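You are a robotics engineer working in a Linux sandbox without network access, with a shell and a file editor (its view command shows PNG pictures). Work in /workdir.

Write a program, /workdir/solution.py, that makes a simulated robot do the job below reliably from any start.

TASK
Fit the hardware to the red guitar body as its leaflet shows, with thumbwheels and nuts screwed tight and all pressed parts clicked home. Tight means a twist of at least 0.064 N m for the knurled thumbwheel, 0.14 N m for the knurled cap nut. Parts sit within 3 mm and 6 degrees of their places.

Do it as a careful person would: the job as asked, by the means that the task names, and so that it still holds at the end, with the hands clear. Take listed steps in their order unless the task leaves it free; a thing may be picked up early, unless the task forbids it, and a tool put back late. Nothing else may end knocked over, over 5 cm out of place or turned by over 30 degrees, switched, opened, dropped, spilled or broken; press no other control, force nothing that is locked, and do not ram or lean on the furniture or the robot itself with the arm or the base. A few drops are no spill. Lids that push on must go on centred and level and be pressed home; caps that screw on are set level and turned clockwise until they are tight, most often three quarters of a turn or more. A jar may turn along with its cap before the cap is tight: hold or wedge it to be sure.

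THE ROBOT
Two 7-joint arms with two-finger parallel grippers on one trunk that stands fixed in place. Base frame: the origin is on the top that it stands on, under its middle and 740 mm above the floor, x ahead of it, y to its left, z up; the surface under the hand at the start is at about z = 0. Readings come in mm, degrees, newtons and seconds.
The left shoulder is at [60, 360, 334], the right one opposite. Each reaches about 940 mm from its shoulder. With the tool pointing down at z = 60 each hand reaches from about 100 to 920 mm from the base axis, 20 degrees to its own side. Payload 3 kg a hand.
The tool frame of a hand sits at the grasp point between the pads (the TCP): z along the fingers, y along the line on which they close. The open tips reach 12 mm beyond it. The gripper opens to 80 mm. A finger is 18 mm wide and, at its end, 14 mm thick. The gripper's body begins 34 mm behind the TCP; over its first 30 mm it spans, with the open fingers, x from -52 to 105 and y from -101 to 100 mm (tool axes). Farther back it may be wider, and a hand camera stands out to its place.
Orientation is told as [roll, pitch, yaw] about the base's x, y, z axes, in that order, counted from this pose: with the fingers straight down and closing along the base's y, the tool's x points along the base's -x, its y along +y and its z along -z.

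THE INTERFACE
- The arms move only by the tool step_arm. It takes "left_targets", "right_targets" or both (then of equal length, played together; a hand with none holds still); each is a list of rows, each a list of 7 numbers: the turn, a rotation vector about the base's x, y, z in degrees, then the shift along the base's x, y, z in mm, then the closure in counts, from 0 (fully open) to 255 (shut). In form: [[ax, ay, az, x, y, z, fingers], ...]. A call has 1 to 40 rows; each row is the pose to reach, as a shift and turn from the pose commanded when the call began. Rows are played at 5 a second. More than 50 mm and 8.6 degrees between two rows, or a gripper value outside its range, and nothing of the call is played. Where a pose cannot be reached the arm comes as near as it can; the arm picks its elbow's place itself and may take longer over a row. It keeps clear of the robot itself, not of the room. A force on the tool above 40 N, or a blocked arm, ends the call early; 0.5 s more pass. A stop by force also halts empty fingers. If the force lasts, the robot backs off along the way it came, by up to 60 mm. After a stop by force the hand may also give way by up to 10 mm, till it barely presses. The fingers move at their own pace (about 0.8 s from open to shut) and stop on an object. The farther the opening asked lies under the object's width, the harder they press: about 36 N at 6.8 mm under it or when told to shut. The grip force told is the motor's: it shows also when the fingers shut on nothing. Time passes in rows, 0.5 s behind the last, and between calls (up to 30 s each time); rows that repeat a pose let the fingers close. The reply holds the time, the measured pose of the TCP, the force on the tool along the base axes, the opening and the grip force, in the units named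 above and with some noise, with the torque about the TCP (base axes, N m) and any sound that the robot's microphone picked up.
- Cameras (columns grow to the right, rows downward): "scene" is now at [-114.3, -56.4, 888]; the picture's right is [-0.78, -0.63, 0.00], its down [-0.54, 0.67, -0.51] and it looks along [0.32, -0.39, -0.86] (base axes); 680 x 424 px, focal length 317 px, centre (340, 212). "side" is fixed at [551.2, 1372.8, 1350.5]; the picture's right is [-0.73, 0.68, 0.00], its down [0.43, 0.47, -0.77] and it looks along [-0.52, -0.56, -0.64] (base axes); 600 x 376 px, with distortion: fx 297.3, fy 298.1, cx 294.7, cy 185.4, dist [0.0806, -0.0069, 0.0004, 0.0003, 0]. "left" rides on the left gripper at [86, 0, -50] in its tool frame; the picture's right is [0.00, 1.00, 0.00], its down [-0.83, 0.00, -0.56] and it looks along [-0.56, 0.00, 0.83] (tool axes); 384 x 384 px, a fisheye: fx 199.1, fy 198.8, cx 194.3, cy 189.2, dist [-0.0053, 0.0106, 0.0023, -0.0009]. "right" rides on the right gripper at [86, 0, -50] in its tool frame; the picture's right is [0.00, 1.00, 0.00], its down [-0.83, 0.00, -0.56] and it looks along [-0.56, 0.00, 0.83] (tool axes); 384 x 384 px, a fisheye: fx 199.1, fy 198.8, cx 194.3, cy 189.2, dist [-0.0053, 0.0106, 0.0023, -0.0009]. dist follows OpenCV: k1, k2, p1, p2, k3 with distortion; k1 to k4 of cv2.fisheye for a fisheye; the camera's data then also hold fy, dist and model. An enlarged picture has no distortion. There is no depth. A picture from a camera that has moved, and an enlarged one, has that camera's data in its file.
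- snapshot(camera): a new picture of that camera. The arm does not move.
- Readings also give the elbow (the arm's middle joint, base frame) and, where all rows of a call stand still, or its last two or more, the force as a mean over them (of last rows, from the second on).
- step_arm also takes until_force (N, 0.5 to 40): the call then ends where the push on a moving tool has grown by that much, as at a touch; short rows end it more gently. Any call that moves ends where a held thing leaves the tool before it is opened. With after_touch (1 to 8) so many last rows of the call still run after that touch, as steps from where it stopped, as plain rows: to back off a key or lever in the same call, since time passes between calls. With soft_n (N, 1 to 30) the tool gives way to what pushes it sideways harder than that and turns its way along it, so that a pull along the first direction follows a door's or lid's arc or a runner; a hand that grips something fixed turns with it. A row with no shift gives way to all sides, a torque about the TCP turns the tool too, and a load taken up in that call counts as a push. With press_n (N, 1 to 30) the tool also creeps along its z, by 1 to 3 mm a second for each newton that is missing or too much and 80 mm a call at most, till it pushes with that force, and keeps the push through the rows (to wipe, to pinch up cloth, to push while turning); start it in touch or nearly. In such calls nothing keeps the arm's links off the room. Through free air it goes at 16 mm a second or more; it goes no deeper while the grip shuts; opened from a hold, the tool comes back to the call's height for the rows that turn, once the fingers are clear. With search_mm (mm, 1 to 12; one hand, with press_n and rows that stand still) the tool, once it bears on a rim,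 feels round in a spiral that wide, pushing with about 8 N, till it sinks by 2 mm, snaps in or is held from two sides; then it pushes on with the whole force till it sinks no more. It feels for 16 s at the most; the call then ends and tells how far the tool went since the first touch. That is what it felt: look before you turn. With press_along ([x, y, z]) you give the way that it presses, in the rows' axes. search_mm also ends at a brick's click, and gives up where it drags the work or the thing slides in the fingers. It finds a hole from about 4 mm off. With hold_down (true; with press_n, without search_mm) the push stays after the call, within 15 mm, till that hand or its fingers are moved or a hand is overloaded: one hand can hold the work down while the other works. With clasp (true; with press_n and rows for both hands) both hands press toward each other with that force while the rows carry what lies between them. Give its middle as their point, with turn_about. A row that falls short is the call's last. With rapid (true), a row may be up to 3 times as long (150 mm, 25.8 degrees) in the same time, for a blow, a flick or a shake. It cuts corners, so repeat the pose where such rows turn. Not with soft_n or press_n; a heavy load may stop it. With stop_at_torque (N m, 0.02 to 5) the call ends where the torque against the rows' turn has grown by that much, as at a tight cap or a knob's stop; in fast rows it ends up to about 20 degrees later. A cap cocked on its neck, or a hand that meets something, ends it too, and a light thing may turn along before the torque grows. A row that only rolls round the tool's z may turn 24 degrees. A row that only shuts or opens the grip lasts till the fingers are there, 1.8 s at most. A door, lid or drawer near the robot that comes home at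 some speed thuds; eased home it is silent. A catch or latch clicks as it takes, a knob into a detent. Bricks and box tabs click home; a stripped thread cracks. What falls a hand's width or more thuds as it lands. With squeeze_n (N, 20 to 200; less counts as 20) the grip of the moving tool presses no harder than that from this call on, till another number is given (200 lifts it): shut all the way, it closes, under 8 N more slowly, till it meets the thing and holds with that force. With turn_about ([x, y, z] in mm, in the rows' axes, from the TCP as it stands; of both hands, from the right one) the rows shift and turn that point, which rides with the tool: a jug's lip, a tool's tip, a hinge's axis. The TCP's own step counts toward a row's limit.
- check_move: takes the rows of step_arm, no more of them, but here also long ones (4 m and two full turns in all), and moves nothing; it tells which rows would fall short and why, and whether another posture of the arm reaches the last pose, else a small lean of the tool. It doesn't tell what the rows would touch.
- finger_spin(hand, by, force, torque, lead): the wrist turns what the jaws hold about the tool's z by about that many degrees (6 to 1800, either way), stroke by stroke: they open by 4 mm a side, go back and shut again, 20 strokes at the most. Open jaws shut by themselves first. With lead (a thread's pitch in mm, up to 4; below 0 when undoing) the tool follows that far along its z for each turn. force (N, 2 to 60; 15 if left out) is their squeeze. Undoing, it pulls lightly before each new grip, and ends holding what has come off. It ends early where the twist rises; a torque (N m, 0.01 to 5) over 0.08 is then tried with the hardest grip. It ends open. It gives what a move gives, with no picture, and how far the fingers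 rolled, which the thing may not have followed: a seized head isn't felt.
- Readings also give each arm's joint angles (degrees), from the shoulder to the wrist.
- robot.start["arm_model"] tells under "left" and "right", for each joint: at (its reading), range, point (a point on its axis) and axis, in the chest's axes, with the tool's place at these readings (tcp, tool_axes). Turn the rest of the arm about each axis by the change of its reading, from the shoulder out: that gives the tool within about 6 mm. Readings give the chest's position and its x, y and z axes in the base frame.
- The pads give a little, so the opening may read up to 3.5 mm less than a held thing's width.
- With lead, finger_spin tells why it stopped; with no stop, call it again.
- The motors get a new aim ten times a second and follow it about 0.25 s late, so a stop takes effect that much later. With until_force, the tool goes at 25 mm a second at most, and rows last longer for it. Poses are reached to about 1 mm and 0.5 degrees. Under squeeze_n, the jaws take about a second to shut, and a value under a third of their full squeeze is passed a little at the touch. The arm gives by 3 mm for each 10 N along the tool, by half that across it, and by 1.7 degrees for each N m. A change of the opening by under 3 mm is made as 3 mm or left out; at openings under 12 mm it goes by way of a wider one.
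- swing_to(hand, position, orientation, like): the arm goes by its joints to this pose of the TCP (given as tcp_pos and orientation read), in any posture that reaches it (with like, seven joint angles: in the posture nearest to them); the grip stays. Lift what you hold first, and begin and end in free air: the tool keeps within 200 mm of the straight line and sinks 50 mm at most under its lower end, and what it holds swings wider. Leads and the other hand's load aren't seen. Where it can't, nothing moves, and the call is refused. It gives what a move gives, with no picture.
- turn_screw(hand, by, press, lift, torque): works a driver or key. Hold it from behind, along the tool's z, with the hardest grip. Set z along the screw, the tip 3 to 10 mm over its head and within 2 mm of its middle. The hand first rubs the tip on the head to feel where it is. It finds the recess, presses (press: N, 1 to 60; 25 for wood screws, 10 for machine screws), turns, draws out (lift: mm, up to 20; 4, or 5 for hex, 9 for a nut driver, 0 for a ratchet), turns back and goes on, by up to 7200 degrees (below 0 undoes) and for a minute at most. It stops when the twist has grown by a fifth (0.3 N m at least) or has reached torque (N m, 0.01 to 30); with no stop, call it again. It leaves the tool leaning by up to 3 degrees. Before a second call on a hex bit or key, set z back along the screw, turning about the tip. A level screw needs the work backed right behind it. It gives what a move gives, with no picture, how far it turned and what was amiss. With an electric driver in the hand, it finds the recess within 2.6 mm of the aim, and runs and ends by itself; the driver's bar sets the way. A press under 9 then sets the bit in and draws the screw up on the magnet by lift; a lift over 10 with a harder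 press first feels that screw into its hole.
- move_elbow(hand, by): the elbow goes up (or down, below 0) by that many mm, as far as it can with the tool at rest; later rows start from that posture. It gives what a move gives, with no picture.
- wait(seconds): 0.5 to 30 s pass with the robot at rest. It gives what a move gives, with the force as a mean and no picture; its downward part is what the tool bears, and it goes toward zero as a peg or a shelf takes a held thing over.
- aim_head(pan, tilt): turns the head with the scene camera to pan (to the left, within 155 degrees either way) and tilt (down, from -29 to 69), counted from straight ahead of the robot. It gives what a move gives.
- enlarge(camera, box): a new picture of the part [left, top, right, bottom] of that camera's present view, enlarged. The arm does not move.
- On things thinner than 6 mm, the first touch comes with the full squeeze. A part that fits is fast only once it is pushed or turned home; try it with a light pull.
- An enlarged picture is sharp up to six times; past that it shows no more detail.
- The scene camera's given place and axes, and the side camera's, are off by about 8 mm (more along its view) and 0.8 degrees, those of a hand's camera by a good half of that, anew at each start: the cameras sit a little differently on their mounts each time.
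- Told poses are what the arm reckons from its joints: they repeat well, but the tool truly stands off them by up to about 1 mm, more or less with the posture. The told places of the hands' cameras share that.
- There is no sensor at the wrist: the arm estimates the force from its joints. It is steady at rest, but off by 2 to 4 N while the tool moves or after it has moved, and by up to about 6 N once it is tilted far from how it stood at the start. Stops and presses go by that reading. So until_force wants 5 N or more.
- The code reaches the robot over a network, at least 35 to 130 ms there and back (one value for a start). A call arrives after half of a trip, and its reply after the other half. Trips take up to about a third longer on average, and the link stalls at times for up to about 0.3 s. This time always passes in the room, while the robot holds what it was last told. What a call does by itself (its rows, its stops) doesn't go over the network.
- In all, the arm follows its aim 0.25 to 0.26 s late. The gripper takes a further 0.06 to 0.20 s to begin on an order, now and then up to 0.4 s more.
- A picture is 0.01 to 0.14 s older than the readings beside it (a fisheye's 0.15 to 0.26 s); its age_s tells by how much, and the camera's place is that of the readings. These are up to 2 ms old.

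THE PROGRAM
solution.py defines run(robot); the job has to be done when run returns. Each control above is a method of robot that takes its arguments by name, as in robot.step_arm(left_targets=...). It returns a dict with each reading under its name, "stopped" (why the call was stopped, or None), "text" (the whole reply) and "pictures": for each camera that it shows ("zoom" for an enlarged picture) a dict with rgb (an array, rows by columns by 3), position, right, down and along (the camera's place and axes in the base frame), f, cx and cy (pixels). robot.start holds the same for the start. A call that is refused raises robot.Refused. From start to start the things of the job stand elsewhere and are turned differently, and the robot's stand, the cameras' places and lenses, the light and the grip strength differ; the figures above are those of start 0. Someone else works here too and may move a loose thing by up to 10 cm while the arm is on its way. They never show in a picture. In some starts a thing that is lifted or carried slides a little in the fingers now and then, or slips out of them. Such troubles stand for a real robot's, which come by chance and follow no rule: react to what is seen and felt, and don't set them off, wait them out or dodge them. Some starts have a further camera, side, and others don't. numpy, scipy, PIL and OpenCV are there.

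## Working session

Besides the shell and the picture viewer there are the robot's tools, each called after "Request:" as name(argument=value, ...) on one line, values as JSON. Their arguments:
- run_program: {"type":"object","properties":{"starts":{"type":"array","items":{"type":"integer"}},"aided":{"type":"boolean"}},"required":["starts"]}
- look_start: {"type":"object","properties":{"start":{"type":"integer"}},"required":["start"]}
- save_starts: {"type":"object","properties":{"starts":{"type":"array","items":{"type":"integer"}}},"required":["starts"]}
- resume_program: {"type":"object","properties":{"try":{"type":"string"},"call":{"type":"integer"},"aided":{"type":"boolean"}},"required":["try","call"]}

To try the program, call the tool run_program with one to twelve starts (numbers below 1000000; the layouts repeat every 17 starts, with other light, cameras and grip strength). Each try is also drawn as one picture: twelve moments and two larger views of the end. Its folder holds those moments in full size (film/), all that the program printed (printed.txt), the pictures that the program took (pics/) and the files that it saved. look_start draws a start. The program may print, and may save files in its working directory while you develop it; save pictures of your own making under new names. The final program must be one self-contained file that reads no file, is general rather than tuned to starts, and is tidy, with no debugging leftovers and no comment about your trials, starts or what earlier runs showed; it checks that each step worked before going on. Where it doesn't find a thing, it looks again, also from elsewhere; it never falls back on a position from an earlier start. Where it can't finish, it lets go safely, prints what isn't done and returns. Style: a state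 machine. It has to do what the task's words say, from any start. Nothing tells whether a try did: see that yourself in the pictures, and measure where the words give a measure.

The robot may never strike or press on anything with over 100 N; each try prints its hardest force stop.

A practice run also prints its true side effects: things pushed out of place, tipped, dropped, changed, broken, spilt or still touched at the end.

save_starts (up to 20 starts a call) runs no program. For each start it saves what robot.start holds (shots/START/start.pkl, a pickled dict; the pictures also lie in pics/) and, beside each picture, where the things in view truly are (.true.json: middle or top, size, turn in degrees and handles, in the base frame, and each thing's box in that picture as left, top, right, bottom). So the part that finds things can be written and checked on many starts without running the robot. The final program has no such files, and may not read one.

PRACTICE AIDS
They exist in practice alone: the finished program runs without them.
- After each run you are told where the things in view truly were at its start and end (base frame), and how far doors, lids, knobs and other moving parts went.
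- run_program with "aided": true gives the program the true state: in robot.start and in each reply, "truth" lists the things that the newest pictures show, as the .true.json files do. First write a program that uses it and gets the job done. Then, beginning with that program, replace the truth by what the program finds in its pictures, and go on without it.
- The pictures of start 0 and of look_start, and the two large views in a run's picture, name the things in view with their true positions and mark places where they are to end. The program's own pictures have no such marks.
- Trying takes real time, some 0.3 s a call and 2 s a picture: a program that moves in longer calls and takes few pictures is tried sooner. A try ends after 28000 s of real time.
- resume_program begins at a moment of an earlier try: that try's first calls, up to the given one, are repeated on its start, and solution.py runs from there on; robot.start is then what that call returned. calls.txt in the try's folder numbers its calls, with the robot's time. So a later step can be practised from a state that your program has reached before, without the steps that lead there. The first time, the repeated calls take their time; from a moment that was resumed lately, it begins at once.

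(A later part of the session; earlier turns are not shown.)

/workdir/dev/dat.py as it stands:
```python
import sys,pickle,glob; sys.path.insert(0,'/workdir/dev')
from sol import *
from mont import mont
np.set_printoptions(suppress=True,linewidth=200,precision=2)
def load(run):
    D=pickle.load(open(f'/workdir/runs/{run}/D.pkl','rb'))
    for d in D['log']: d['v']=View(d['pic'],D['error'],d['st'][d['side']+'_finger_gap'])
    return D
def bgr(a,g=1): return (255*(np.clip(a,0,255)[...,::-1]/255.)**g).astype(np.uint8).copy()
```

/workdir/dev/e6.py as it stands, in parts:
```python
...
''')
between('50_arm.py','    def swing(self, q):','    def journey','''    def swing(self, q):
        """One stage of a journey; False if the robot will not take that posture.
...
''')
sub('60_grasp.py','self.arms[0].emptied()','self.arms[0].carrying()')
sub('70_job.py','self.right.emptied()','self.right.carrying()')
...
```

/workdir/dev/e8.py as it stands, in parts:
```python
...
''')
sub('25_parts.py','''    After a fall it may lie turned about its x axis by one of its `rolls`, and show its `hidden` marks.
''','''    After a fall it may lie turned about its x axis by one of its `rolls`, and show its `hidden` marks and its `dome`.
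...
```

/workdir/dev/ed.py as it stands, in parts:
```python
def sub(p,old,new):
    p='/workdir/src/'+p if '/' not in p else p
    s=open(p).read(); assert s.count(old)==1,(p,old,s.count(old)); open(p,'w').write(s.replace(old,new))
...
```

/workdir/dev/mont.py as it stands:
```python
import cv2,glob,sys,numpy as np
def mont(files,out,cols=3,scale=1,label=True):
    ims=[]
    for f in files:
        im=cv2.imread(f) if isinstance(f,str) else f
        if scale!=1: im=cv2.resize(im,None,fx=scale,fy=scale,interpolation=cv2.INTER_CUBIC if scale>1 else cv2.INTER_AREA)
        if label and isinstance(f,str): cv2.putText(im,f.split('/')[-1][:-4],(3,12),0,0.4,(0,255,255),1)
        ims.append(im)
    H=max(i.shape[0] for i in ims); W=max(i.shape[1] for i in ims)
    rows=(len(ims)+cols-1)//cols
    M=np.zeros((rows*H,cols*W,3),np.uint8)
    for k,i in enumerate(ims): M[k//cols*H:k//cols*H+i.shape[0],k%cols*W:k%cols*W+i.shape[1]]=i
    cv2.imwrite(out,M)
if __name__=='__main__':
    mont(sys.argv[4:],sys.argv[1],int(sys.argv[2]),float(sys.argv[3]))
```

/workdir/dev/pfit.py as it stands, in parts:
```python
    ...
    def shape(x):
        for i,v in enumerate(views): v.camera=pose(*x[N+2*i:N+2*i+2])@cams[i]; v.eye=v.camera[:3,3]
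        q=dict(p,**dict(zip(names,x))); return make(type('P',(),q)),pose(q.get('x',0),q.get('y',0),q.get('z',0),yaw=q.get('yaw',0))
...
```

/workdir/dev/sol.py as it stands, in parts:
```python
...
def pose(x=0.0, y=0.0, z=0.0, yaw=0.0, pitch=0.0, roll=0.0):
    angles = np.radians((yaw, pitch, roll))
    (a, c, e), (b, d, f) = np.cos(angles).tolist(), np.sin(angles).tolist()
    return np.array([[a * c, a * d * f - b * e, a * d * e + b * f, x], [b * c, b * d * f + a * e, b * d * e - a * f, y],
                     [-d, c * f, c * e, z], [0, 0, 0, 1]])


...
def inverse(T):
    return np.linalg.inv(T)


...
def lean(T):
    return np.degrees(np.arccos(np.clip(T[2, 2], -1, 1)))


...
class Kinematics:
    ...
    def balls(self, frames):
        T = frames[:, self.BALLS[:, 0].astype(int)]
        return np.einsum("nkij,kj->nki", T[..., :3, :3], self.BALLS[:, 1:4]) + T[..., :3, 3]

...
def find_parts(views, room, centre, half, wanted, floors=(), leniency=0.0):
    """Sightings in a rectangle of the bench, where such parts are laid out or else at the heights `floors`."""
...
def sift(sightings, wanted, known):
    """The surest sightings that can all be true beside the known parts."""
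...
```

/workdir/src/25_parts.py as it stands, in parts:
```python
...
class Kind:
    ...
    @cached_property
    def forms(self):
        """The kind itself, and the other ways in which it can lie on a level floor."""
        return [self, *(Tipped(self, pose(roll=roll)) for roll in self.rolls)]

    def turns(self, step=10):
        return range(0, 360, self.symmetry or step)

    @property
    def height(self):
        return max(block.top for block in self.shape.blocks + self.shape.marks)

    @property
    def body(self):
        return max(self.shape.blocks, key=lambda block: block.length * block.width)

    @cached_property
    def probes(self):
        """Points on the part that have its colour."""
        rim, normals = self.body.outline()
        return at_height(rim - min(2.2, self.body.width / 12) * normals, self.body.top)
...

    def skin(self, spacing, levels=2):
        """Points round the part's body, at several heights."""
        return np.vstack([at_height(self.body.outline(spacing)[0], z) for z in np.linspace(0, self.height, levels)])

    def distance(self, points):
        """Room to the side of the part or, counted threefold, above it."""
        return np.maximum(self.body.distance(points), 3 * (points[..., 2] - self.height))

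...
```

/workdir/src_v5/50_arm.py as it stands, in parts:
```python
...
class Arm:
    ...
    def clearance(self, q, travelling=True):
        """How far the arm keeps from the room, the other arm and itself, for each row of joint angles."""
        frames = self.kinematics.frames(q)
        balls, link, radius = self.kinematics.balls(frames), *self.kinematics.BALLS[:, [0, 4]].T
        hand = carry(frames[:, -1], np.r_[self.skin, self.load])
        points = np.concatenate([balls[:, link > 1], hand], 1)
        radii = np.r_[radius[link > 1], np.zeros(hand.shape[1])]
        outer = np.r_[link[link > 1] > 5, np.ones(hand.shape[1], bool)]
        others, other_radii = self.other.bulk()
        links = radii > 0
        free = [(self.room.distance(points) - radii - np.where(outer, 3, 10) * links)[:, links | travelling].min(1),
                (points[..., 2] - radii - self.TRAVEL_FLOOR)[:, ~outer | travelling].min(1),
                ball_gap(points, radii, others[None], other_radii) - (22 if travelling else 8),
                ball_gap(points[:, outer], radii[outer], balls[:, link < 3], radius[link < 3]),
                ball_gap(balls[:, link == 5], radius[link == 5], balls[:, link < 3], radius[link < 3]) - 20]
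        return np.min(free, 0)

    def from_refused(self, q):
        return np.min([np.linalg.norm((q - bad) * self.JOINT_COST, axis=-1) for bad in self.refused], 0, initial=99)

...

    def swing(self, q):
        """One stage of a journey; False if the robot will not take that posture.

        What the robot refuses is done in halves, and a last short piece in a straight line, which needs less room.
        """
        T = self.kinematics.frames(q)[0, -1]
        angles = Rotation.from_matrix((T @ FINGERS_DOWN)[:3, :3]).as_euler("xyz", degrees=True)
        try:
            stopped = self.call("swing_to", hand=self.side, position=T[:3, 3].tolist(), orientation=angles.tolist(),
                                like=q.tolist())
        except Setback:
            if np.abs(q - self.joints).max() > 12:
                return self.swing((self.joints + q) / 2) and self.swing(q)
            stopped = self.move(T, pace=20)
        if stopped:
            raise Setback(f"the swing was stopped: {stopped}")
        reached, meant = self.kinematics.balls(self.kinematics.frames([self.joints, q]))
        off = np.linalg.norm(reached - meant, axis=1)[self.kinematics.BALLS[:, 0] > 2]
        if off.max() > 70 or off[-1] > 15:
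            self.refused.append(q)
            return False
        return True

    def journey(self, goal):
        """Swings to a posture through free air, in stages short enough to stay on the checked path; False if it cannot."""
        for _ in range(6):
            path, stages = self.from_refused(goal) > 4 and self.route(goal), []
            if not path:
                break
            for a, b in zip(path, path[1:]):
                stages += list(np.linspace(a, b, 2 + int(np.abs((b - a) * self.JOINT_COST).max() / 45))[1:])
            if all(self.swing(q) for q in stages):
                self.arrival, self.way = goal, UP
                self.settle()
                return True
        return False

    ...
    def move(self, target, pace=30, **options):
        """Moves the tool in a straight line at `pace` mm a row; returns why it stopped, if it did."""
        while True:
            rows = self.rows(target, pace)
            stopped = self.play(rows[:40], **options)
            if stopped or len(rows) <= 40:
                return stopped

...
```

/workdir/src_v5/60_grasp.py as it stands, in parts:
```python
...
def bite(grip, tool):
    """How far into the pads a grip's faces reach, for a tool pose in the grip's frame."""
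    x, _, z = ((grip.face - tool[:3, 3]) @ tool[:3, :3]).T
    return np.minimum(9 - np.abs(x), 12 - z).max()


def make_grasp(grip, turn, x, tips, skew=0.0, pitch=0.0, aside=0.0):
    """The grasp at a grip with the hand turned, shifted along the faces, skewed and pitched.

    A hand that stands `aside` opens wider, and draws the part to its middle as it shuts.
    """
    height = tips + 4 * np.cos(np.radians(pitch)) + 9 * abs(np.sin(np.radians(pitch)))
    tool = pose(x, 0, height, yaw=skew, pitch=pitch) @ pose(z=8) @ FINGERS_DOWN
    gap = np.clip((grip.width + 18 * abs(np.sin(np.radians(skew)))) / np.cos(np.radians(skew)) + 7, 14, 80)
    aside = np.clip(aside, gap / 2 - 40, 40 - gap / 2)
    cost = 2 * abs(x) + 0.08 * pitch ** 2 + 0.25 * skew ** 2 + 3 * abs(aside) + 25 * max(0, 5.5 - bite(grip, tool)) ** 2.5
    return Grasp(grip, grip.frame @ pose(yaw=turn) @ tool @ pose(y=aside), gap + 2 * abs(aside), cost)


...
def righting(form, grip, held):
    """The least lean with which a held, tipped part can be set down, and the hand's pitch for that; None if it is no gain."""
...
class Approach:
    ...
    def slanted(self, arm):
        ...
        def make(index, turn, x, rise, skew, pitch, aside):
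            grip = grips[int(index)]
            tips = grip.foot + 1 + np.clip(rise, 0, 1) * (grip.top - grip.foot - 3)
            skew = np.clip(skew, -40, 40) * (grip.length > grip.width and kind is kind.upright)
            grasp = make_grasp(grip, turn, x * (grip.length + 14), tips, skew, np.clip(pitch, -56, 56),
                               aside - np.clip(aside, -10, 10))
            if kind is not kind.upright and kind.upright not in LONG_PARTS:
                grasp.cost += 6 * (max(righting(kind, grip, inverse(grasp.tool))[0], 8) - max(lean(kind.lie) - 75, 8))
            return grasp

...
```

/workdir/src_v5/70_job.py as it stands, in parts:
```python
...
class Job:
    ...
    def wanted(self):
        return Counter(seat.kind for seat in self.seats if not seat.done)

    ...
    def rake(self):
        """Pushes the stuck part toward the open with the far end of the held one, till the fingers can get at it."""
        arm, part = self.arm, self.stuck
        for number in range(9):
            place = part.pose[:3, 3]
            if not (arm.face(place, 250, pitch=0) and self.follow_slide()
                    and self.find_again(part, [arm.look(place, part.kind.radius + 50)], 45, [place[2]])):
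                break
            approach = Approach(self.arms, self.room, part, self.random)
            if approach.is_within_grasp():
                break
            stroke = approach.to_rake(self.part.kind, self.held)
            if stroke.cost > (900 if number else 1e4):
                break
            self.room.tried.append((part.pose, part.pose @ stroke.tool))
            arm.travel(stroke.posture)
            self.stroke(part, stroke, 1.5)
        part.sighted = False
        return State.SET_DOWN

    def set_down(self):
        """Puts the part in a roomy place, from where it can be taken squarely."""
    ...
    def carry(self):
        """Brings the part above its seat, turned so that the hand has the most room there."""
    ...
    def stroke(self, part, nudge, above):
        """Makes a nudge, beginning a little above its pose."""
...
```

```bash
cd /workdir && sed -n 381,700p src/70_job.py; cat dev/harness.py dev/insp.py dev/ed.py
```

```text
        self.reworks += 1
        arm.rise()
        arm.set_gap(gap)
        spot = self.guitar @ self.place @ pose(x, y, seat.kind.height, yaw=yaw)
        tool = self.come_above(spot, 180 if gap else 30, 9, (25, -25) if self.reworks == 2 and seat.press else (0, 12, -12))
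        touched = arm.move(raised(tool, -4), pace=1.5, until_force=9)
        for force in (14, 22, 30) if seat.press and touched else ():
            if not arm.snapped:
                arm.press(force, press_along=[0, 0, -1])
        arm.relax()
        low_enough = bool(touched) and arm.tool[2, 3] < tool[2, 3] + 2
        self.fast = arm.snapped or (low_enough and (not seat.press or self.reworks > 1))
        return State.CHECK

    def check(self):
        """Looks whether the part sits in its place. Where eye and touch disagree, it is worked on again."""
        arm, seat, part, kind = self.arm, self.seat, self.part, self.seat.kind
        arm.rise(35)
        arm.set_gap(70)
        self.see_guitar()
        seated = self.guitar @ self.place
        view = arm.look(carry(seated, kind.height / 2 * UP), kind.radius + 14)
        shape = Assembly([(kind.shape, self.place)], [])
        T = best_pose([view], shape, self.guitar @ offsets(z=np.arange(-4, 8.1, 0.5)))
        T = fit_shape([view], shape, T, seated, (0.3, 0.3, 3, 1, 1, bool(kind.symmetry)))
        high, sure = (inverse(seated) @ T @ self.place)[2, 3], agreement(view, shape, T)
        astray = best_pose([view], kind.shape, raised(seated, seat.catch / 2) @ surroundings(bool(kind.symmetry)))
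        arm.rise()
        if apart(astray, seated) > 4 and agreement(view, kind.shape, astray) > sure + 0.15:
            print(f"The {kind.name} lies beside its place.")
            part.pose, self.fast, self.reworks = astray, False, 3
        looks_home = sure > 0.4 and high < (0.7 * seat.catch if seat.torque else 3.5)
        if self.fast and (looks_home or self.reworks > 1):
            print(f"Step {seat.step}: the {kind.name} is fitted ({high:+.1f} mm, {sure:.2f}).")
            seat.done = part.fitted = True
            self.inserted, self.strikes = False, 0
            return State.CHOOSE
        print(f"The {kind.name} is not home yet ({high:+.1f} mm, {sure:.2f}).")
        self.strikes += 1
        if self.reworks < 3:
            return State.SCREW if seat.torque else State.PRESS
        self.inserted = False
        self.chores.append(part)
        return State.CHOOSE

    # -- getting out of trouble

    def recover(self):
        """Gets the hand clear after a setback, and goes on from what it then holds."""
        arm, part = self.arm, self.part
        if not self.right.calibrated:
            return State.START
        if self.held is not None and self.is_holding():
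            self.misfit = True
            arm.rise()
            return State.CARRY if self.strikes % 3 and not self.chores else State.SET_DOWN
        if self.held is not None:
            part.pose = pose(*arm.tool[:2, 3])
        self.let_go(max(self.grasp.gap if self.grasp else 0, arm.read("finger_gap")))
        arm.rise()
        if self.inserted:
            self.come_above(self.guitar @ self.place @ pose(z=part.kind.height), 30, 35)
            return State.CHECK
        if not self.surveys or self.strikes % 6 == 0:
            return State.SURVEY
        return State.SEEK if part else State.CHOOSE

    def finish(self):
        """Sets down what the hand still holds, takes the hand away and tells how things stand."""
        arm = self.arm
        undone = [seat.kind.name for seat in self.seats if not seat.done]
        print("Not done: " + ", ".join(undone) if undone else "All the hardware is fitted.")
        if self.held is not None:
            arm.move(raised(arm.tool, 10 - arm.tool[2, 3]), pace=3, until_force=8)
            self.let_go(self.grasp.gap)
        arm.rise()
        arm.park()
        return State.DONE

    # -- what the states share

    def take_up(self, arm):
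        """Goes on with this arm, with the other one out of its way."""
        if arm is not self.arm:
            self.arm.park()
            self.arm = arm
        if not arm.calibrated:
            self.calibrate(arm, [])

    def calibrate(self, arm, views):
        """Finds the error of a hand's camera on the guitar; the first arm also fixes the guitar's pose."""
        guitar, known = self.room.guitar, arm.other.calibrated
        for x, y, z, yaw, pitch in ((0, 0, 220, 0, 10), (0, 30, 140, -80, 0), (0, -60, 140, 80, 0), (0, 0, 200, 150, 10),
                                    (0, 0, 200, -150, 10), (0, 60, 110, 0, 0), (-20, -60, 110, 0, 0)):
            if arm.go(guitar @ pose(x, y, z, yaw=yaw, pitch=pitch) @ FINGERS_DOWN):
                views.append(arm.look(carry(guitar, np.array([-10.0, y, 0])), 0.8 * z))
        for yaw, distance in ((0, 200), (90, 300), (180, 220), (-90, 260), (45, 180), (-45, 340), (135, 240)):
            if len(views) < 5 and arm.face(carry(guitar, np.array([-30.0, 70, 0])), distance, [yaw]):
                views.append(arm.look(carry(guitar, np.array([-20.0, 40, 0])), 150))
        filled = [seat.pose[:3, 3] for seat in self.seats if seat.done]
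        cavities = [cavity for cavity in GUITAR_CAVITIES if all(cavity.distance(point) > 0 for point in filled)]
        if len(views) < 2 or not cavities:
            raise Setback(f"the {arm.side} camera does not see enough of the guitar")
        guitar, error, share = fit_guitar(views, cavities, guitar, arm.error, known)
        if share < 0.5:
            raise Setback(f"the {arm.side} camera does not make out the guitar's cavities")
        self.room.guitar, arm.error, arm.calibrated = guitar, error, True

    def viewpoints(self):
        """Points of the bench round the guitar, row by row in a zigzag."""
        columns = (290, 150, -10, -175, -330)
        points = np.array([(x, y, -GUITAR_TOP) for row, y in enumerate((-370, -220, -60, 100, 265, 440))
                           for x in columns[::1 if row % 2 else -1] if abs(x) > 100 or abs(y) > 150])
        points = carry(self.room.guitar, points)
        from_feet = np.linalg.norm(points[:, None, :2] - self.room.arm_feet, axis=2).min(1)
        return points[(self.room.distance(points + 100 * UP) > -15) & (from_feet > 100)]

    def find_again(self, part, views, half, floors):
        """Renews a part's pose from views of the square round it; False if they do not show it."""
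        sightings = find_parts(views, self.room, part.pose[:2, 3], half, {part.kind: self.wanted[part.kind]}, floors)
        for sighting in sift(sightings, {part.kind: 1}, [other for other in self.room.parts if other is not part]):
            part.pose = sighting.pose
            return True
        return False

    def find_lost(self, kind, views, centre, half, floors, leniency):
        """The best sighting of a part of a kind, in any of its forms, that is none of the known parts; or None."""
        known = [other for other in self.room.parts if other is not self.part] + self.room.decoys
        sightings = find_parts(views, self.room, centre, half, dict.fromkeys(kind.forms, 1), floors, max(leniency, 0))
        best = max(sightings, key=lambda sighting: merit(sighting, known), default=None)
        return best if best and merit(best, known) > -leniency else None

    def lies_in_seat(self):
        """Whether the part has come to lie in the seat that is next; if so, that becomes its place."""
        seat, part = self.seat, self.part
        if part.kind.upright is seat.kind and lean(part.kind.lie) < 8 and self.strikes % 5 < 4:
            for place in seat.pose @ offsets(yaw=seat.kind.turns(360)):
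                off = inverse(self.room.guitar @ place) @ part.pose
                if np.hypot(*off[:2, 3]) < 2 and off[2, 3] < seat.catch + 2 and (abs(heading(off)) < 3 or not seat.kind.symmetry):
                    self.place, part.kind, part.pose = place, seat.kind, self.room.guitar @ place
                    return True
        return False

    def turn_up(self):
        """Counts the tipped part in the hand as being in the form in which it is to be set down: as upright as it can be."""
        part, former = self.part, self.part.kind
        _, pitch = righting(former, self.grasp.grip, self.held)
        if pitch is not None:
            tool = pose(pitch=pitch) @ FINGERS_DOWN
            part.kind, level = form_of(former.upright, tool @ self.held @ former.lie)
            change = inverse(tool @ self.held) @ level
            part.pose, self.held, self.grasp.tool = part.pose @ change, self.held @ change, inverse(change) @ self.grasp.tool

    def look_closer(self, views):
        """Refines the part's pose with one more view, unless the part is hidden; returns the views that count."""
        part, kind = self.part, self.part.kind
        view = self.arm.look(carry(part.pose, kind.body.top * UP), kind.radius + 16)
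        view = view if part.pose[2, 3] > OFF_THE_BENCH else view.without(self.room.guitar_outline)
        if view.shows(carry(part.pose, kind.probes)).mean() < 0.6:
            return views
        T = part.pose if views else best_pose([view], kind.shape, part.pose @ surroundings(bool(kind.symmetry)))
        T = fit_shape(views + [view], kind.shape, T, T, (2, 2, 0.7 * len(views), 0, 0, 3 * bool(kind.symmetry)))
        if agreement(view, kind.shape, T) > max(0.4, least_score(kind) - 0.12) - 0.1 * len(views):
            part.pose = raised(T, part.pose[2, 3] - T[2, 3])
            return views + [view]
        if not part.sighted or (views and agreement(view, kind.shape, T) < 0.12):
            raise Setback("it is not where it was")
        return views

    def will_be_awkward(self, part):
        """Whether a part stands on another one, or will have no square grasp when its turn comes."""
        earlier = list(itertools.takewhile(lambda seat: seat.kind is not part.kind, self.seats))
        then = copy.copy(self.room)
        then.parts = ([Part(seat.kind, then.guitar @ seat.pose) for seat in earlier]
                      + [other for other in then.loose if all(other.kind is not seat.kind for seat in earlier)])
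        return (part.pose[2, 3] > part.kind.rest + 1 or part.kind is not part.kind.upright
                or Approach(self.arms, then, part, self.random).to_fit().cost > self.COMFORTABLE)

    def reach_down(self, tool):
        """Lowers the hand to a pose; returns by how much it falls short."""
        arm = self.arm
        arm.ease(backed(self.room, tool, 30), within=0.35)
        arm.move(tool, pace=10, until_force=10)
        arm.settle()
        return np.linalg.norm(arm.tool[:3, 3] - tool[:3, 3])

    def stroke(self, part, nudge, above):
        """Makes a nudge, beginning a little above its pose."""
        arm, way = self.arm, pose(*part.pose[:3, :3] @ nudge.push)
        arm.way = way_out(self.room, part.pose @ nudge.tool)
        if self.reach_down(raised(part.pose @ nudge.tool, above)) > 2:
            raise Setback("the hand did not get down to it")
        start = arm.tool
        if nudge.drag:
            arm.move(raised(start, -5), pace=1.5, until_force=7)
            arm.play(arm.rows(arm.tool, 3) * 2 + arm.rows(way @ arm.tool, 3), press_n=5, press_along=[0, 0, -1])
        elif nudge.arc is not None:
            arm.play([[0, 0, 0, *shift, arm.closure] for shift in (nudge.arc @ part.pose[:3, :3].T).tolist()], until_force=12)
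        else:
            arm.move(way @ start, pace=5, until_force=12)
            arm.move(pose(*-2 * unit(way[:3, 3])) @ arm.tool)
        part.pose = pose(*(arm.tool - start)[:2, 3]) @ part.pose
        arm.way = way_out(self.room, arm.tool)
        arm.rise()

    def come_above(self, spot, step, height, pitches=(0,)):
        """Takes the fingertips to a height above a spot; returns the tool's pose with them at the spot.

        The hand is turned by the best multiple of `step`, and leans by the best of the `pitches`.
        """
        self.arm.rise()
        tools = np.array([spot @ pose(yaw=yaw, pitch=pitch) @ pose(x=-9 * np.sign(pitch), z=12) @ FINGERS_DOWN
                          for pitch in pitches for yaw in range(0, 360, step)])
        posture, best = self.best_at_seat(tools, self.arm.read("finger_gap"))
        if posture is None:
            raise Setback("the arm does not reach its seat")
        self.arm.travel(posture)
        self.arm.ease(raised(tools[best], height))
        return tools[best]

    def best_at_seat(self, tools, gap):
        """Which of a stack of tool poses has the most room and suits the arm: the posture above it, and its index."""
        costs = crowding(Relief(self.room, tools[0, :3, 3], self.part).clearance(raised(tools, 1), gap))
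        options = [(cost + 3 * lean(tool @ FINGERS_DOWN), pose(2.5 * self.room.trespass(tool)) @ tool, k)
                   for k, (cost, tool) in enumerate(zip(costs, tools))]
        return cheapest(self.arm, options, rolling=self.seat.torque > 0)[1:]

    def is_holding(self):
        width = self.grasp.grip.width
        return max(1.2, width - 5.5) < self.arm.read("finger_gap") < width + 2.5

    def see_held(self, held, least=-np.inf):
        """The part's pose in the hand as the camera sees it, and how sure that is. Below `least` it looks farther."""
        kind = self.part.kind
        view = self.arm.look(carry(self.arm.tool @ held, kind.height / 2 * UP), kind.radius + 6)
        pads = pose(*carry(view.tool, 6 * UP), yaw=heading(view.tool @ pose(yaw=90)) - 90)
        shifts = dict(x=np.arange(-3, 3.1), z=np.arange(-7, 1.1))
        for slides in (offsets(x=[0]), offsets(**shifts), offsets(**shifts, pitch=range(-45, 46, 3))):
            T = best_pose([view], kind.shape, pads @ slides @ inverse(pads) @ view.tool @ held)
            T = fit_shape([view], kind.shape, T, pads, (0.5, 0.3, 1.5, 0.5, 4, bool(kind.symmetry)), (2, 1.2, 0.7, 0.4))
            if agreement(view, kind.shape, T) > least:
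                break
        return inverse(view.tool) @ T, agreement(view, kind.shape, T)

    def follow_slide(self):
        """Takes account of how the part has slid in the fingers; False if the camera cannot tell."""
        if not self.is_holding():
            raise Setback("it has slipped out of the fingers")
        former, former_sure = self.first_sight
        sight, sure = self.see_held(former, 0.7 * former_sure)
        if sure < max(0.25, 0.5 * former_sure):
            return False
        slide = sight @ inverse(former)
        if np.linalg.norm(sight[:3, 3] - former[:3, 3]) > 0.8 or lean(slide) > 1.5:
            self.held, self.first_sight = slide @ self.held, (sight, sure)
        if lean(slide) > 8:
            raise Setback(f"it has turned by {lean(slide):.0f} degrees in the fingers")
        return True

    def see_guitar(self):
        """Finds the guitar anew round the seat, as this posture's camera sees it."""
        guitar = self.room.guitar
        view = self.arm.look((guitar @ self.place)[:3, 3], 75)
        fitted = [(part.kind.shape, inverse(guitar) @ part.pose) for part in self.room.parts
                  if part.fitted or (part is self.part and self.inserted)]
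        in_hand = [] if self.held is None else [(self.part.kind.shape, inverse(guitar) @ view.tool @ self.held)]
        scene = Assembly([(Shape(GUITAR_FIXTURES.blocks[:-4], GUITAR_CAVITIES), np.eye(4)), *fitted], in_hand)
        self.guitar = fit_shape([view], scene, guitar, guitar @ self.place, (1, 1, 0.7, 0.1, 0.1, 0.2))

    def seated_tool(self):
        """The tool's pose with the part seated. Too close to the arm's foot, it leans away by a degree for each mm."""
        seated = self.guitar @ self.place
        tool, pivot = seated @ inverse(self.held), pose(*(seated @ pose(*(self.seat.press or (0, 0))[:2]))[:3, 3])
        return pivot @ pose(pitch=self.room.trespass(tool)) @ inverse(pivot) @ tool

    def height(self):
        """How high the held part is above its seat."""
        return self.arm.tool[2, 3] - self.seated_tool()[2, 3]

    def let_go(self, gap):
        self.arm.relax()
        self.arm.set_gap(gap)
        self.held, self.arm.load = None, np.zeros((0, 3))


def gripped(part, grip, tool):
    """A part's pose in the tool frame once the fingers have centred it and turned it along their pads."""
    held = inverse(tool) @ part.pose
    _, across, _, middle = (held @ grip.frame)[:3].T
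    if not part.kind.symmetry:
        return pose(y=-middle[1]) @ held
    skew = np.cross(across, (0, np.sign(across[1]), 0))
    return twist((0, 0, 0, *np.degrees(np.arcsin(np.linalg.norm(skew))) * unit(skew))) @ pose(y=-middle @ across / across[1]) @ held


def run(robot):
    Job(robot).run()
# runs the job with logging
import sys,traceback,time,os,re,pickle
sys.path.insert(0,'/workdir/dev')
os.environ.setdefault('OMP_NUM_THREADS','1')
import sol
from sol import *
from tap import Tap
from pfit import draw
cv2.setNumThreads(1)
np.set_printoptions(suppress=True,linewidth=200,precision=2)
N=int(re.search(r'start(\d+)',os.getcwd()).group(1)) if 'start' in os.getcwd() else -1
def vec(T): return np.r_[T[:3,3],Rotation.from_matrix(T[:3,:3]).as_rotvec(degrees=True)]
class Stop(Exception): pass
def main(robot,stop_at=None,keep=False,prepare=None,seats=99,limit=9000,skips=0,drops=None,only=None):
    so=sys.stdout; sys.stdout=open('log.txt','w',buffering=1); t0=time.time(); tap=Tap(robot,keep); job=Job(tap); cur=['']; skipped=[]
    fit0=sol.fit_shape
    def fit(views,shape,start,frame,spread,*a):
        T=fit0(views,shape,start,frame,spread,*a)
        if cur[0] not in('SURVEY','SEEK','SIGHT','INSPECT'):
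            who=sys._getframe(1).f_code.co_name; v=views[-1]
            print('      #%d %s d'%(tap.n,who),vec(inverse(frame)@T@inverse(start)@frame),'%.2f'%agreement(v,shape,T))
            cv2.imwrite('o%04d_%s.jpg'%(tap.n,who),draw(v,shape,T))
        return T
    sol.fit_shape=fit
    stroke0=job.stroke
    def stroke(part,g,above):
        if job.stuck: print('  [%d %.0fs cpu%.0f] STROKE %s%s c%d tilt%d'%(tap.n,tap.last['clock'],time.process_time(),part.pose[:2,3].round(),(part.pose[:3,:3]@g.push)[:2].round(),g.cost,180-lean(g.tool)))
        stroke0(part,g,above)
    job.stroke=stroke
    test=dict(part=None,due=False); rng=np.random.default_rng(N)
    def truth(kind):
        key=kind.name.split()[-1] if 'pickup' not in kind.name.split()[-1] else kind.name
        t=tap.truth or []; t=t['things'] if isinstance(t,dict) else t
        return ' '.join('%s y%s t%s'%([round(v) for v in x['centre']],x['yaw'],x['tilt']) for x in t if key in x['name'] and (key!='switch' or 'cap' not in x['name']) and (kind.name!='switch cap' or 'nut' not in x['name']))
    def drop():
        arm=job.arm; test['due']=False
        for _ in range(200):
            p=carry(job.room.guitar,np.array([rng.uniform(-230,120),rng.uniform(-330,330),0]))
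            on=job.room.is_free(ground_grid(p[:2],2,2,0),50).all()
            if job.room.from_feet(p)<60 or job.room.distance(p+60*UP)<40: continue
            T=pose(p[0],p[1],0,yaw=rng.uniform(0,360),pitch=rng.choice([-1,1])*rng.uniform(30,55))@FINGERS_DOWN
            T[2,3]=arm.hover(T)+2
            q,c=arm.plan(T)
            if c<150 and arm.journey(q): break
        print('DROP %s at %s guitar=%s tilt%d'%(job.part.kind.name,arm.tool[:3,3].round(),on,180-lean(arm.tool)))
        job.chores=[]; arm.set_gap(80); arm.call('wait',seconds=1.0); tap.f.write('   text: %s\n'%arm.reply['text'][-100:].replace('\n',' / '))
        raise Setback('it has slipped out of the fingers')
    def next_test():
        while drops:
            kind=drops.pop(0)
            opts=[(Approach(job.arms,job.room,p,job.random).to_fit().cost,k,p) for k,p in enumerate(job.room.loose) if p.kind is kind]
            if opts and min(opts)[0]<350:
                p=min(opts)[2]; p.tries=0; job.chores=[p]; job.strikes=0; test.update(part=p,due=True); print('TEST',kind.name); return
            print('TEST skipped',kind.name)
        raise Stop
    for st in State:
        if st.name=='DONE': continue
        def wrap(st=st,f=getattr(job,st.name.lower())):
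            cur[0]=tap.tag=st.name
            if drops is not None and st.name=='FINISH': print('GIVEN UP'); job.chores=[]; job.strikes=0; job.arm.rise(); return State.CHOOSE
            if drops is not None and st.name=='CHOOSE' and not [c for c in job.chores if c.tries<=10] and sum(s.done for s in job.seats)>=seats:
                if tap.last['clock']>limit-120: raise Stop
                next_test()
            if st.name=='SET_DOWN' and test['due'] and job.part is test['part']: drop()
            if st.name==stop_at or st.name=='CHOOSE' and (drops is None and sum(s.done for s in job.seats)>=seats or tap.last['clock']>limit): raise Stop
            if st.name=='FINISH' and job.seat and len(skipped)<skips:
                print('SKIPPING',job.seat.kind.name,[c.kind.name for c in job.chores]); skipped.append(job.seat.kind.name)
                job.strikes=0; job.inserted=False
                if job.held is not None: job.chores=[job.part]; job.stuck=None; job.seat.done=True; return State.SET_DOWN
                job.seat.done=True; job.chores=[]; job.arm.rise(); return State.CHOOSE
            tap.f.write('== %s\n'%st.name); x=''
            if st.name=='LOCATE': g=job.grasp; x='%s at %s %s c%d %s tilt%d q%s'%(job.part.kind.name,job.part.pose[:3,3].round(),g.arm.side,g.cost,'wield' if job.stuck else 'square' if not job.chores else 'relay' if g.push is None else '%s%s'%('drag' if g.drag else 'push',(job.part.pose[:3,:3]@g.push).round()),180-lean(g.tool),g.posture.round())
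            if st.name in('SIGHT','SEEK','PLAN','INSPECT'): x='%s %s lie%.0f'%(job.part.kind.name,job.part.pose[:3,3].round(1),lean(job.part.kind.lie))
            if st.name in('SNAP','SCREW','RELEASE') and job.held is not None: x='h%.1f snapped=%s'%(job.height(),job.arm.snapped)
            print('  [%d %.0fs cpu%.0f] %s %s'%(tap.n,tap.last['clock'],time.process_time(),st.name,x))
            if st.name in('CHOOSE','SURVEY','SEEK','SIGHT','INSPECT'):
                try: pickle.dump(dict(room=job.room,seats=job.seats,errors=[a.error for a in job.arms],cal=[a.calibrated for a in job.arms],side=job.arm.side,surveys=job.surveys,chores=job.chores,part=job.part,strikes=job.strikes,state=st.name),open('s%04d.pkl'%tap.n,'wb'))
                except Exception as e: print('no pickle',e)
            r=f()
            if st.name=='SURVEY': print('   stock:',' '.join('%s(%d,%d,%d)%.2f%s'%(p.kind.name.split()[-1][:5],*p.pose[:3,3].round(),p.score,'*'*(p in job.chores)) for p in job.room.loose))
            if st.name in('SEEK','SIGHT') and r.name=='CHOOSE': print('   stock: found',job.part.pose[:3,3].round(1),'%.0f'%heading(job.part.pose))
            if st.name=='SURVEY' and only and job.surveys==1: job.chores=[c for c in job.chores if only(c)]
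            if st.name=='INSPECT': p=job.part; print('INSPECTED %s %s yaw%.0f lie%.0f -> %s | %s'%(p.kind.name,carry(p.pose,p.kind.height/2*UP).round(),heading(p.pose),lean(p.kind.lie),r.name,truth(p.kind)))
            return r
        setattr(job,st.name.lower(),wrap)
    try:
        if prepare: prepare(job)
        job.run()
    except Stop: pass
    except Exception: traceback.print_exc(file=sys.stdout)
    if keep: tap.save(G=job.room.guitar,error=job.arms[0].error)
    sys.stdout=so
    if skipped: print('skipped',skipped)
    print('done %d/20, setbacks %d, %.0f s, real %.0f, cpu %.0f'%(sum(s.done for s in job.seats),open('log.txt').read().count('] RECOVER'),tap.last['clock'],time.time()-t0,time.process_time()))
# the INSPECT cases of a batch
from zv import *
def cases(batch='038'):
    out=[]
    for d in sorted(glob.glob('/workdir/runs/%s_start*'%batch)):
        run=d.split('/')[-1]; n=None; seen=set()
        for l in open(d+'/log.txt'):
            m=re.match(r'  \[(\d+) \d+s cpu\d+\] INSPECT',l)
            if m: n=int(m[1])
            if l.startswith('INSPECTED'):
                m=re.match(r'INSPECTED (.*?) \[(.*?)\] yaw(\S+) lie(\S+) -> (\w+) \|(.*)',l); p=np.array([float(v) for v in m[2].split()])
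                ts=[np.array(t,float) for t in re.findall(r'\[(-?\d+), (-?\d+), (-?\d+)\] y(\S+) t(\d+)',m[6])]; ts=[t for t in ts if np.linalg.norm(t[:2]-p[:2])<22]
                key=(m[1],*(p[:2]/3).round(),m[4])
                if key not in seen: out.append(dict(run=run,n=n,kind=m[1],p=p,lie=float(m[4]),ok=m[5]!='SEEK',truth=ts[0] if ts else None))
                seen.add(key)
    return out
def views_of(c):
    idx=index(c['run']); ks=[k for k in idx if k>c['n']]; out=[]
    for k in ks[:4]:
        if idx[k][2]!='INSPECT' or k>c['n']+26: break
        out.append(zoom(c['run'],k))
    return out
if __name__=='__main__':
    cs=cases(); print(len(cs))
    for i,c in enumerate(cs):
        if c['truth'] is None: print(i,c['run'][-3:],c['n'],c['kind'],c['p'],c['lie'],c['ok'],end=' ; ')
def sub(p,old,new):
    p='/workdir/src/'+p if '/' not in p else p
    s=open(p).read(); assert s.count(old)==1,(p,old,s.count(old)); open(p,'w').write(s.replace(old,new))
def between(p,a,b,new):
    p='/workdir/src/'+p if '/' not in p else p
    s=open(p).read(); i=s.index(a); j=s.index(b,i) if b else len(s); open(p,'w').write(s[:i]+new+s[j:])
```

```bash
cd /workdir && cat dev/zv.py dev/tap.py | head -80; python3 - <<'E'
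from PIL import Image; import glob
f=sorted(glob.glob('/workdir/runs/038_start308/pics/*zoom*.png')); print(len(f), Image.open(f[10]).size, f[10])
E
df -h /workdir | tail -1; du -sh runs
```

```text
# zoom pictures of a run as Views, by call number
import sys,glob,json,re,pickle,functools
sys.path.insert(0,'/workdir/dev')
from st import *
from mont import mont
from pfit import draw
from dat import bgr
@functools.cache
def index(run):
    fs=sorted(glob.glob('/workdir/runs/%s/pics/*_zoom.png'%run),key=lambda f:int(f.split('/')[-1].split('_')[0])); out={}; gap=80; tag=''; k=0
    for l in open('/workdir/runs/%s/tap.txt'%run):
        if l.startswith('=='): tag=l[3:].strip()
        m=re.search(r' gap([\d.]+)',l)
        if m: gap=float(m.group(1))
        if re.match(r'\d+ enlarge',l) and k<len(fs): out[int(l.split()[0])]=(fs[k],gap,tag,'left' if 'camera=left' in l else 'right'); k+=1
    return out
@functools.cache
def errors(run):
    d=pickle.load(open(sorted(glob.glob('/workdir/runs/%s/s[0-9]*.pkl'%run))[-1],'rb')); return dict(zip(('right','left'),d['errors']))
def zoom(run,n):
    f,gap,tag,side=index(run)[n]; p=json.load(open(f[:-4]+'.json')); p['rgb']=cv2.imread(f)[...,::-1].copy()
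    v=View(p,errors(run)[side],gap); v.n,v.tag=n,tag; return v
def zooms(run,a,b): return [zoom(run,n) for n in index(run) if a<=n<=b]
def crop(v,pt,half=35,size=200,text=''):
    c=v.project(np.array(pt,float)); s=size/2/(half*v.scale(np.array(pt,float)))
    M=np.float32([[s,0,size/2-s*c[0]],[0,s,size/2-s*c[1]]]); im=cv2.warpAffine(bgr(v.rgb,.75),M,(size,size),flags=cv2.INTER_CUBIC)
    cv2.putText(im,'%s %d %s %.1fpx'%(text,v.n,v.tag[:4],v.scale(np.array(pt,float))),(2,10),0,.35,(0,255,255),1); return im
# wraps the robot: logs calls, keeps every picture with the truth beside it
import pickle,time,re,numpy as np
def short(v):
    if isinstance(v,list) and v and isinstance(v[0],list): return '%dx%s'%(len(v),np.round(v[-1],1).tolist())
    return str(np.round(v,1).tolist()) if isinstance(v,(list,float)) else str(v)
class Tap:
    def __init__(s,robot,keep=True):
        s.r=robot; s.start=robot.start; s.Refused=robot.Refused; s.log=[]; s.tag=''; s.last=robot.start; s.f=open('tap.txt','w',buffering=1); s.n=0; s.keep=keep; s.truth=None
    def __getattr__(s,name):
        f=getattr(s.r,name)
        def call(**k):
            a=' '.join('%s=%s'%(x.replace('_targets',''),short(y)) for x,y in k.items() if x not in('position','orientation','hand'))
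            side=k.get('hand') or k.get('camera') or ('left' if 'left_targets' in k else 'right')
            try: r=f(**k)
            except s.r.Refused as e: s.f.write('   REFUSED %s %s: %s\n'%(name,a,e)); raise
            s.n+=1
            if name=='enlarge': s.truth=r.get('truth')
            if 'clock' in r and 'right_tcp_pos' in r:
                s.last=r; txt=' / '.join(l for l in r['text'].split('\n') if not re.match(r'(left|right)[_ ]|chest|clock|head pan|stops so far',l))
                s.f.write('%d %.0fs %s %s -> %s F%s gap%s q%s %s\n'%(s.n,r['clock'],name,a,r[side+'_tcp_pos'],r[side+'_ft_force'],r[side+'_finger_gap'],np.round(r[side+'_joint angles']).astype(int).tolist(),re.sub(r'; the commanded.*| \((right|left) hand\)','',txt)[:240]))
            else: s.f.write('%d %s %s %s\n'%(s.n,name,a,r['text'][:300].replace('\n',' / ') if name=='check_move' else ''))
            if name in('enlarge','snapshot') and s.keep:
                s.log.append(dict(tag=s.tag,side=k['camera'],pic=list(r['pictures'].values())[0],truth=r.get('truth'),st={a:b for a,b in s.last.items() if a not in('pictures','arm_model','truth')}))
            return r
        return call
    def save(s,**extra): pickle.dump(dict(log=s.log,**extra),open('D.pkl','wb'))
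167 (384, 384) /workdir/runs/038_start308/pics/048_zoom.png
/dev/vda        252G  5.3G   76G   7% /
3.8G	runs
```

```bash
cd /workdir && cp -r src src_v6 && cat > dev/e9.py <<'E'
from ed import *
# 1: tipped kinds in find_again
sub('70_job.py','''        sightings = find_parts(views, self.room, part.pose[:2, 3], half, {part.kind: self.wanted[part.kind]}, floors)
        for sighting in sift(sightings, {part.kind: 1}, [other for other in self.room.parts if other is not part]):
''','''        kind = part.kind.upright
        sightings = find_parts(views, self.room, part.pose[:2, 3], half, {part.kind: self.wanted[kind]}, floors)
        for sighting in sift(sightings, {kind: 1}, [other for other in self.room.parts if other is not part]):
''')
sub('70_job.py','''            self.stroke(part, stroke, 1.5)
        part.sighted = False
''','''            self.stroke(part, stroke, 1.5)
        if not number:
            self.room.tried += [(part.pose, arm.tool)] * 3
        part.sighted = False
''')
# 2: bounded halving
sub('50_arm.py','def swing(self, q):','def swing(self, q, halvings=3):')
sub('50_arm.py','''            if np.abs(q - self.joints).max() > 12:
                return self.swing((self.joints + q) / 2) and self.swing(q)
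            stopped = self.move(T, pace=20)
''','''            far = np.abs(q - self.joints).max()
            if halvings and far > 12:
                return self.swing((self.joints + q) / 2, halvings - 1) and self.swing(q, halvings - 1)
            stopped = far < 25 and self.move(T, pace=20)
''')
# 3: shorter wrist rolls near walls
sub('50_arm.py','''                stages += list(np.linspace(a, b, 2 + int(np.abs((b - a) * self.JOINT_COST).max() / 45))[1:])
''','''                roll = np.clip(25 + 2 * self.headroom(np.linspace(a, b, 9)), 40, 180)
                count = max(np.abs((b - a) * self.JOINT_COST).max() / 45, abs(b[6] - a[6]) / roll)
                stages += list(np.linspace(a, b, 2 + int(count))[1:])
''')
sub('50_arm.py','''    def from_refused(self, q):''','''    def headroom(self, q):
        """How far the wrist and the hand keep from the walls and leaflets. The robot's long rolls of the wrist need room."""
        frames = self.kinematics.frames(q)
        wrist = self.room.distance(self.kinematics.balls(frames)[:, -7:]) - self.kinematics.BALLS[-7:, 4]
        return min(wrist.min(), self.room.distance(carry(frames[:, -1], np.r_[self.skin, self.load])).min())

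    def from_refused(self, q):''')
sub('50_arm.py','np.where(outer, 3, 10) * links','np.where(outer, 3 + 3 * travelling, 10) * links')
# 5: planner
sub('60_grasp.py','''    cost = 2 * abs(x) + 0.08 * pitch ** 2 + 0.25 * skew ** 2 + 3 * abs(aside) + 25 * max(0, 5.5 - bite(grip, tool)) ** 2.5
''','''    shallow = max(0, (min(5.5, 0.35 * grip.width) if grip.pivot else 5.5) - bite(grip, tool))
    cost = 2 * abs(x) + 0.08 * pitch ** 2 + 0.25 * skew ** 2 + 3 * abs(aside) + 25 * shallow ** 2.5
''')
sub('60_grasp.py','''                grasp.cost += 6 * (max(righting(kind, grip, inverse(grasp.tool))[0], 8) - max(lean(kind.lie) - 75, 8))
''','''                left = righting(kind, grip, inverse(grasp.tool))[0]
                falls_back = 0.6 * kind.upright.tipping_angle < left and lean(kind.lie) < 110
                grasp.cost += min(0, 6 * (max(left, 8) - max(lean(kind.lie) - 75, 8)) + 120 * falls_back - 350)
''')
sub('25_parts.py','''    def skin(self, spacing, levels=2):''','''    @property
    def tipping_angle(self):
        return np.degrees(np.arctan2(min(self.shape.blocks, key=lambda block: block.foot).width, 0.94 * self.height))

    def skin(self, spacing, levels=2):''')
E
cd dev && python3 e9.py && cd .. && python3 dev/build.py && cat dev/st.py | head -30; grep -n "best.cost > surcharge" src/60_grasp.py
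```

```text
# load a saved state of a run as a Job with a stand-in robot
import sys,pickle,glob,re
sys.path.insert(0,'/workdir/dev')
from sol import *
import sol
np.set_printoptions(suppress=True,linewidth=200,precision=2)
class R: pass
def load(run,n):
    fs=sorted(glob.glob('/workdir/runs/%s/s[0-9]*.pkl'%run)); f=[f for f in fs if int(f[-8:-4])<=n][-1]
    d=pickle.load(open(f,'rb')); N=int(re.search(r'start(\d+)',run).group(1))
    r=R(); r.start=pickle.load(open('/workdir/shots/%d/start.pkl'%(N%17),'rb')); job=Job(r)
    room=d['room']; job.room=room; job.seats=d['seats']; job.chores=d['chores']; job.part=d['part']; job.strikes=d['strikes']; job.surveys=d['surveys']
    kinds={k.name:k for k in vars(sol).values() if isinstance(k,Kind)}
    room.__dict__.setdefault('decoys',[])
    for p in room.parts+job.seats+job.chores+[job.part]*bool(job.part)+room.decoys:
        if isinstance(p.kind,Tipped): p.kind.upright=kinds[p.kind.name]
        else: p.kind=kinds[p.kind.name]
    fresh=leaflet()
    for f,o in zip(fresh,job.seats): f.done=o.done
    job.seats=fresh
    for a,e,c in zip(job.arms,d['errors'],d['cal']):
        a.room=room; a.error=e; a.calibrated=c; a.rest=np.array(Arm.PARKED[a.side],float); a.reply=dict(r.start); a.reply[a.side+'_joint angles']=a.rest
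    return job
195:            if best.cost > surcharge + 150:
215:            if best.cost > surcharge + 150:
```

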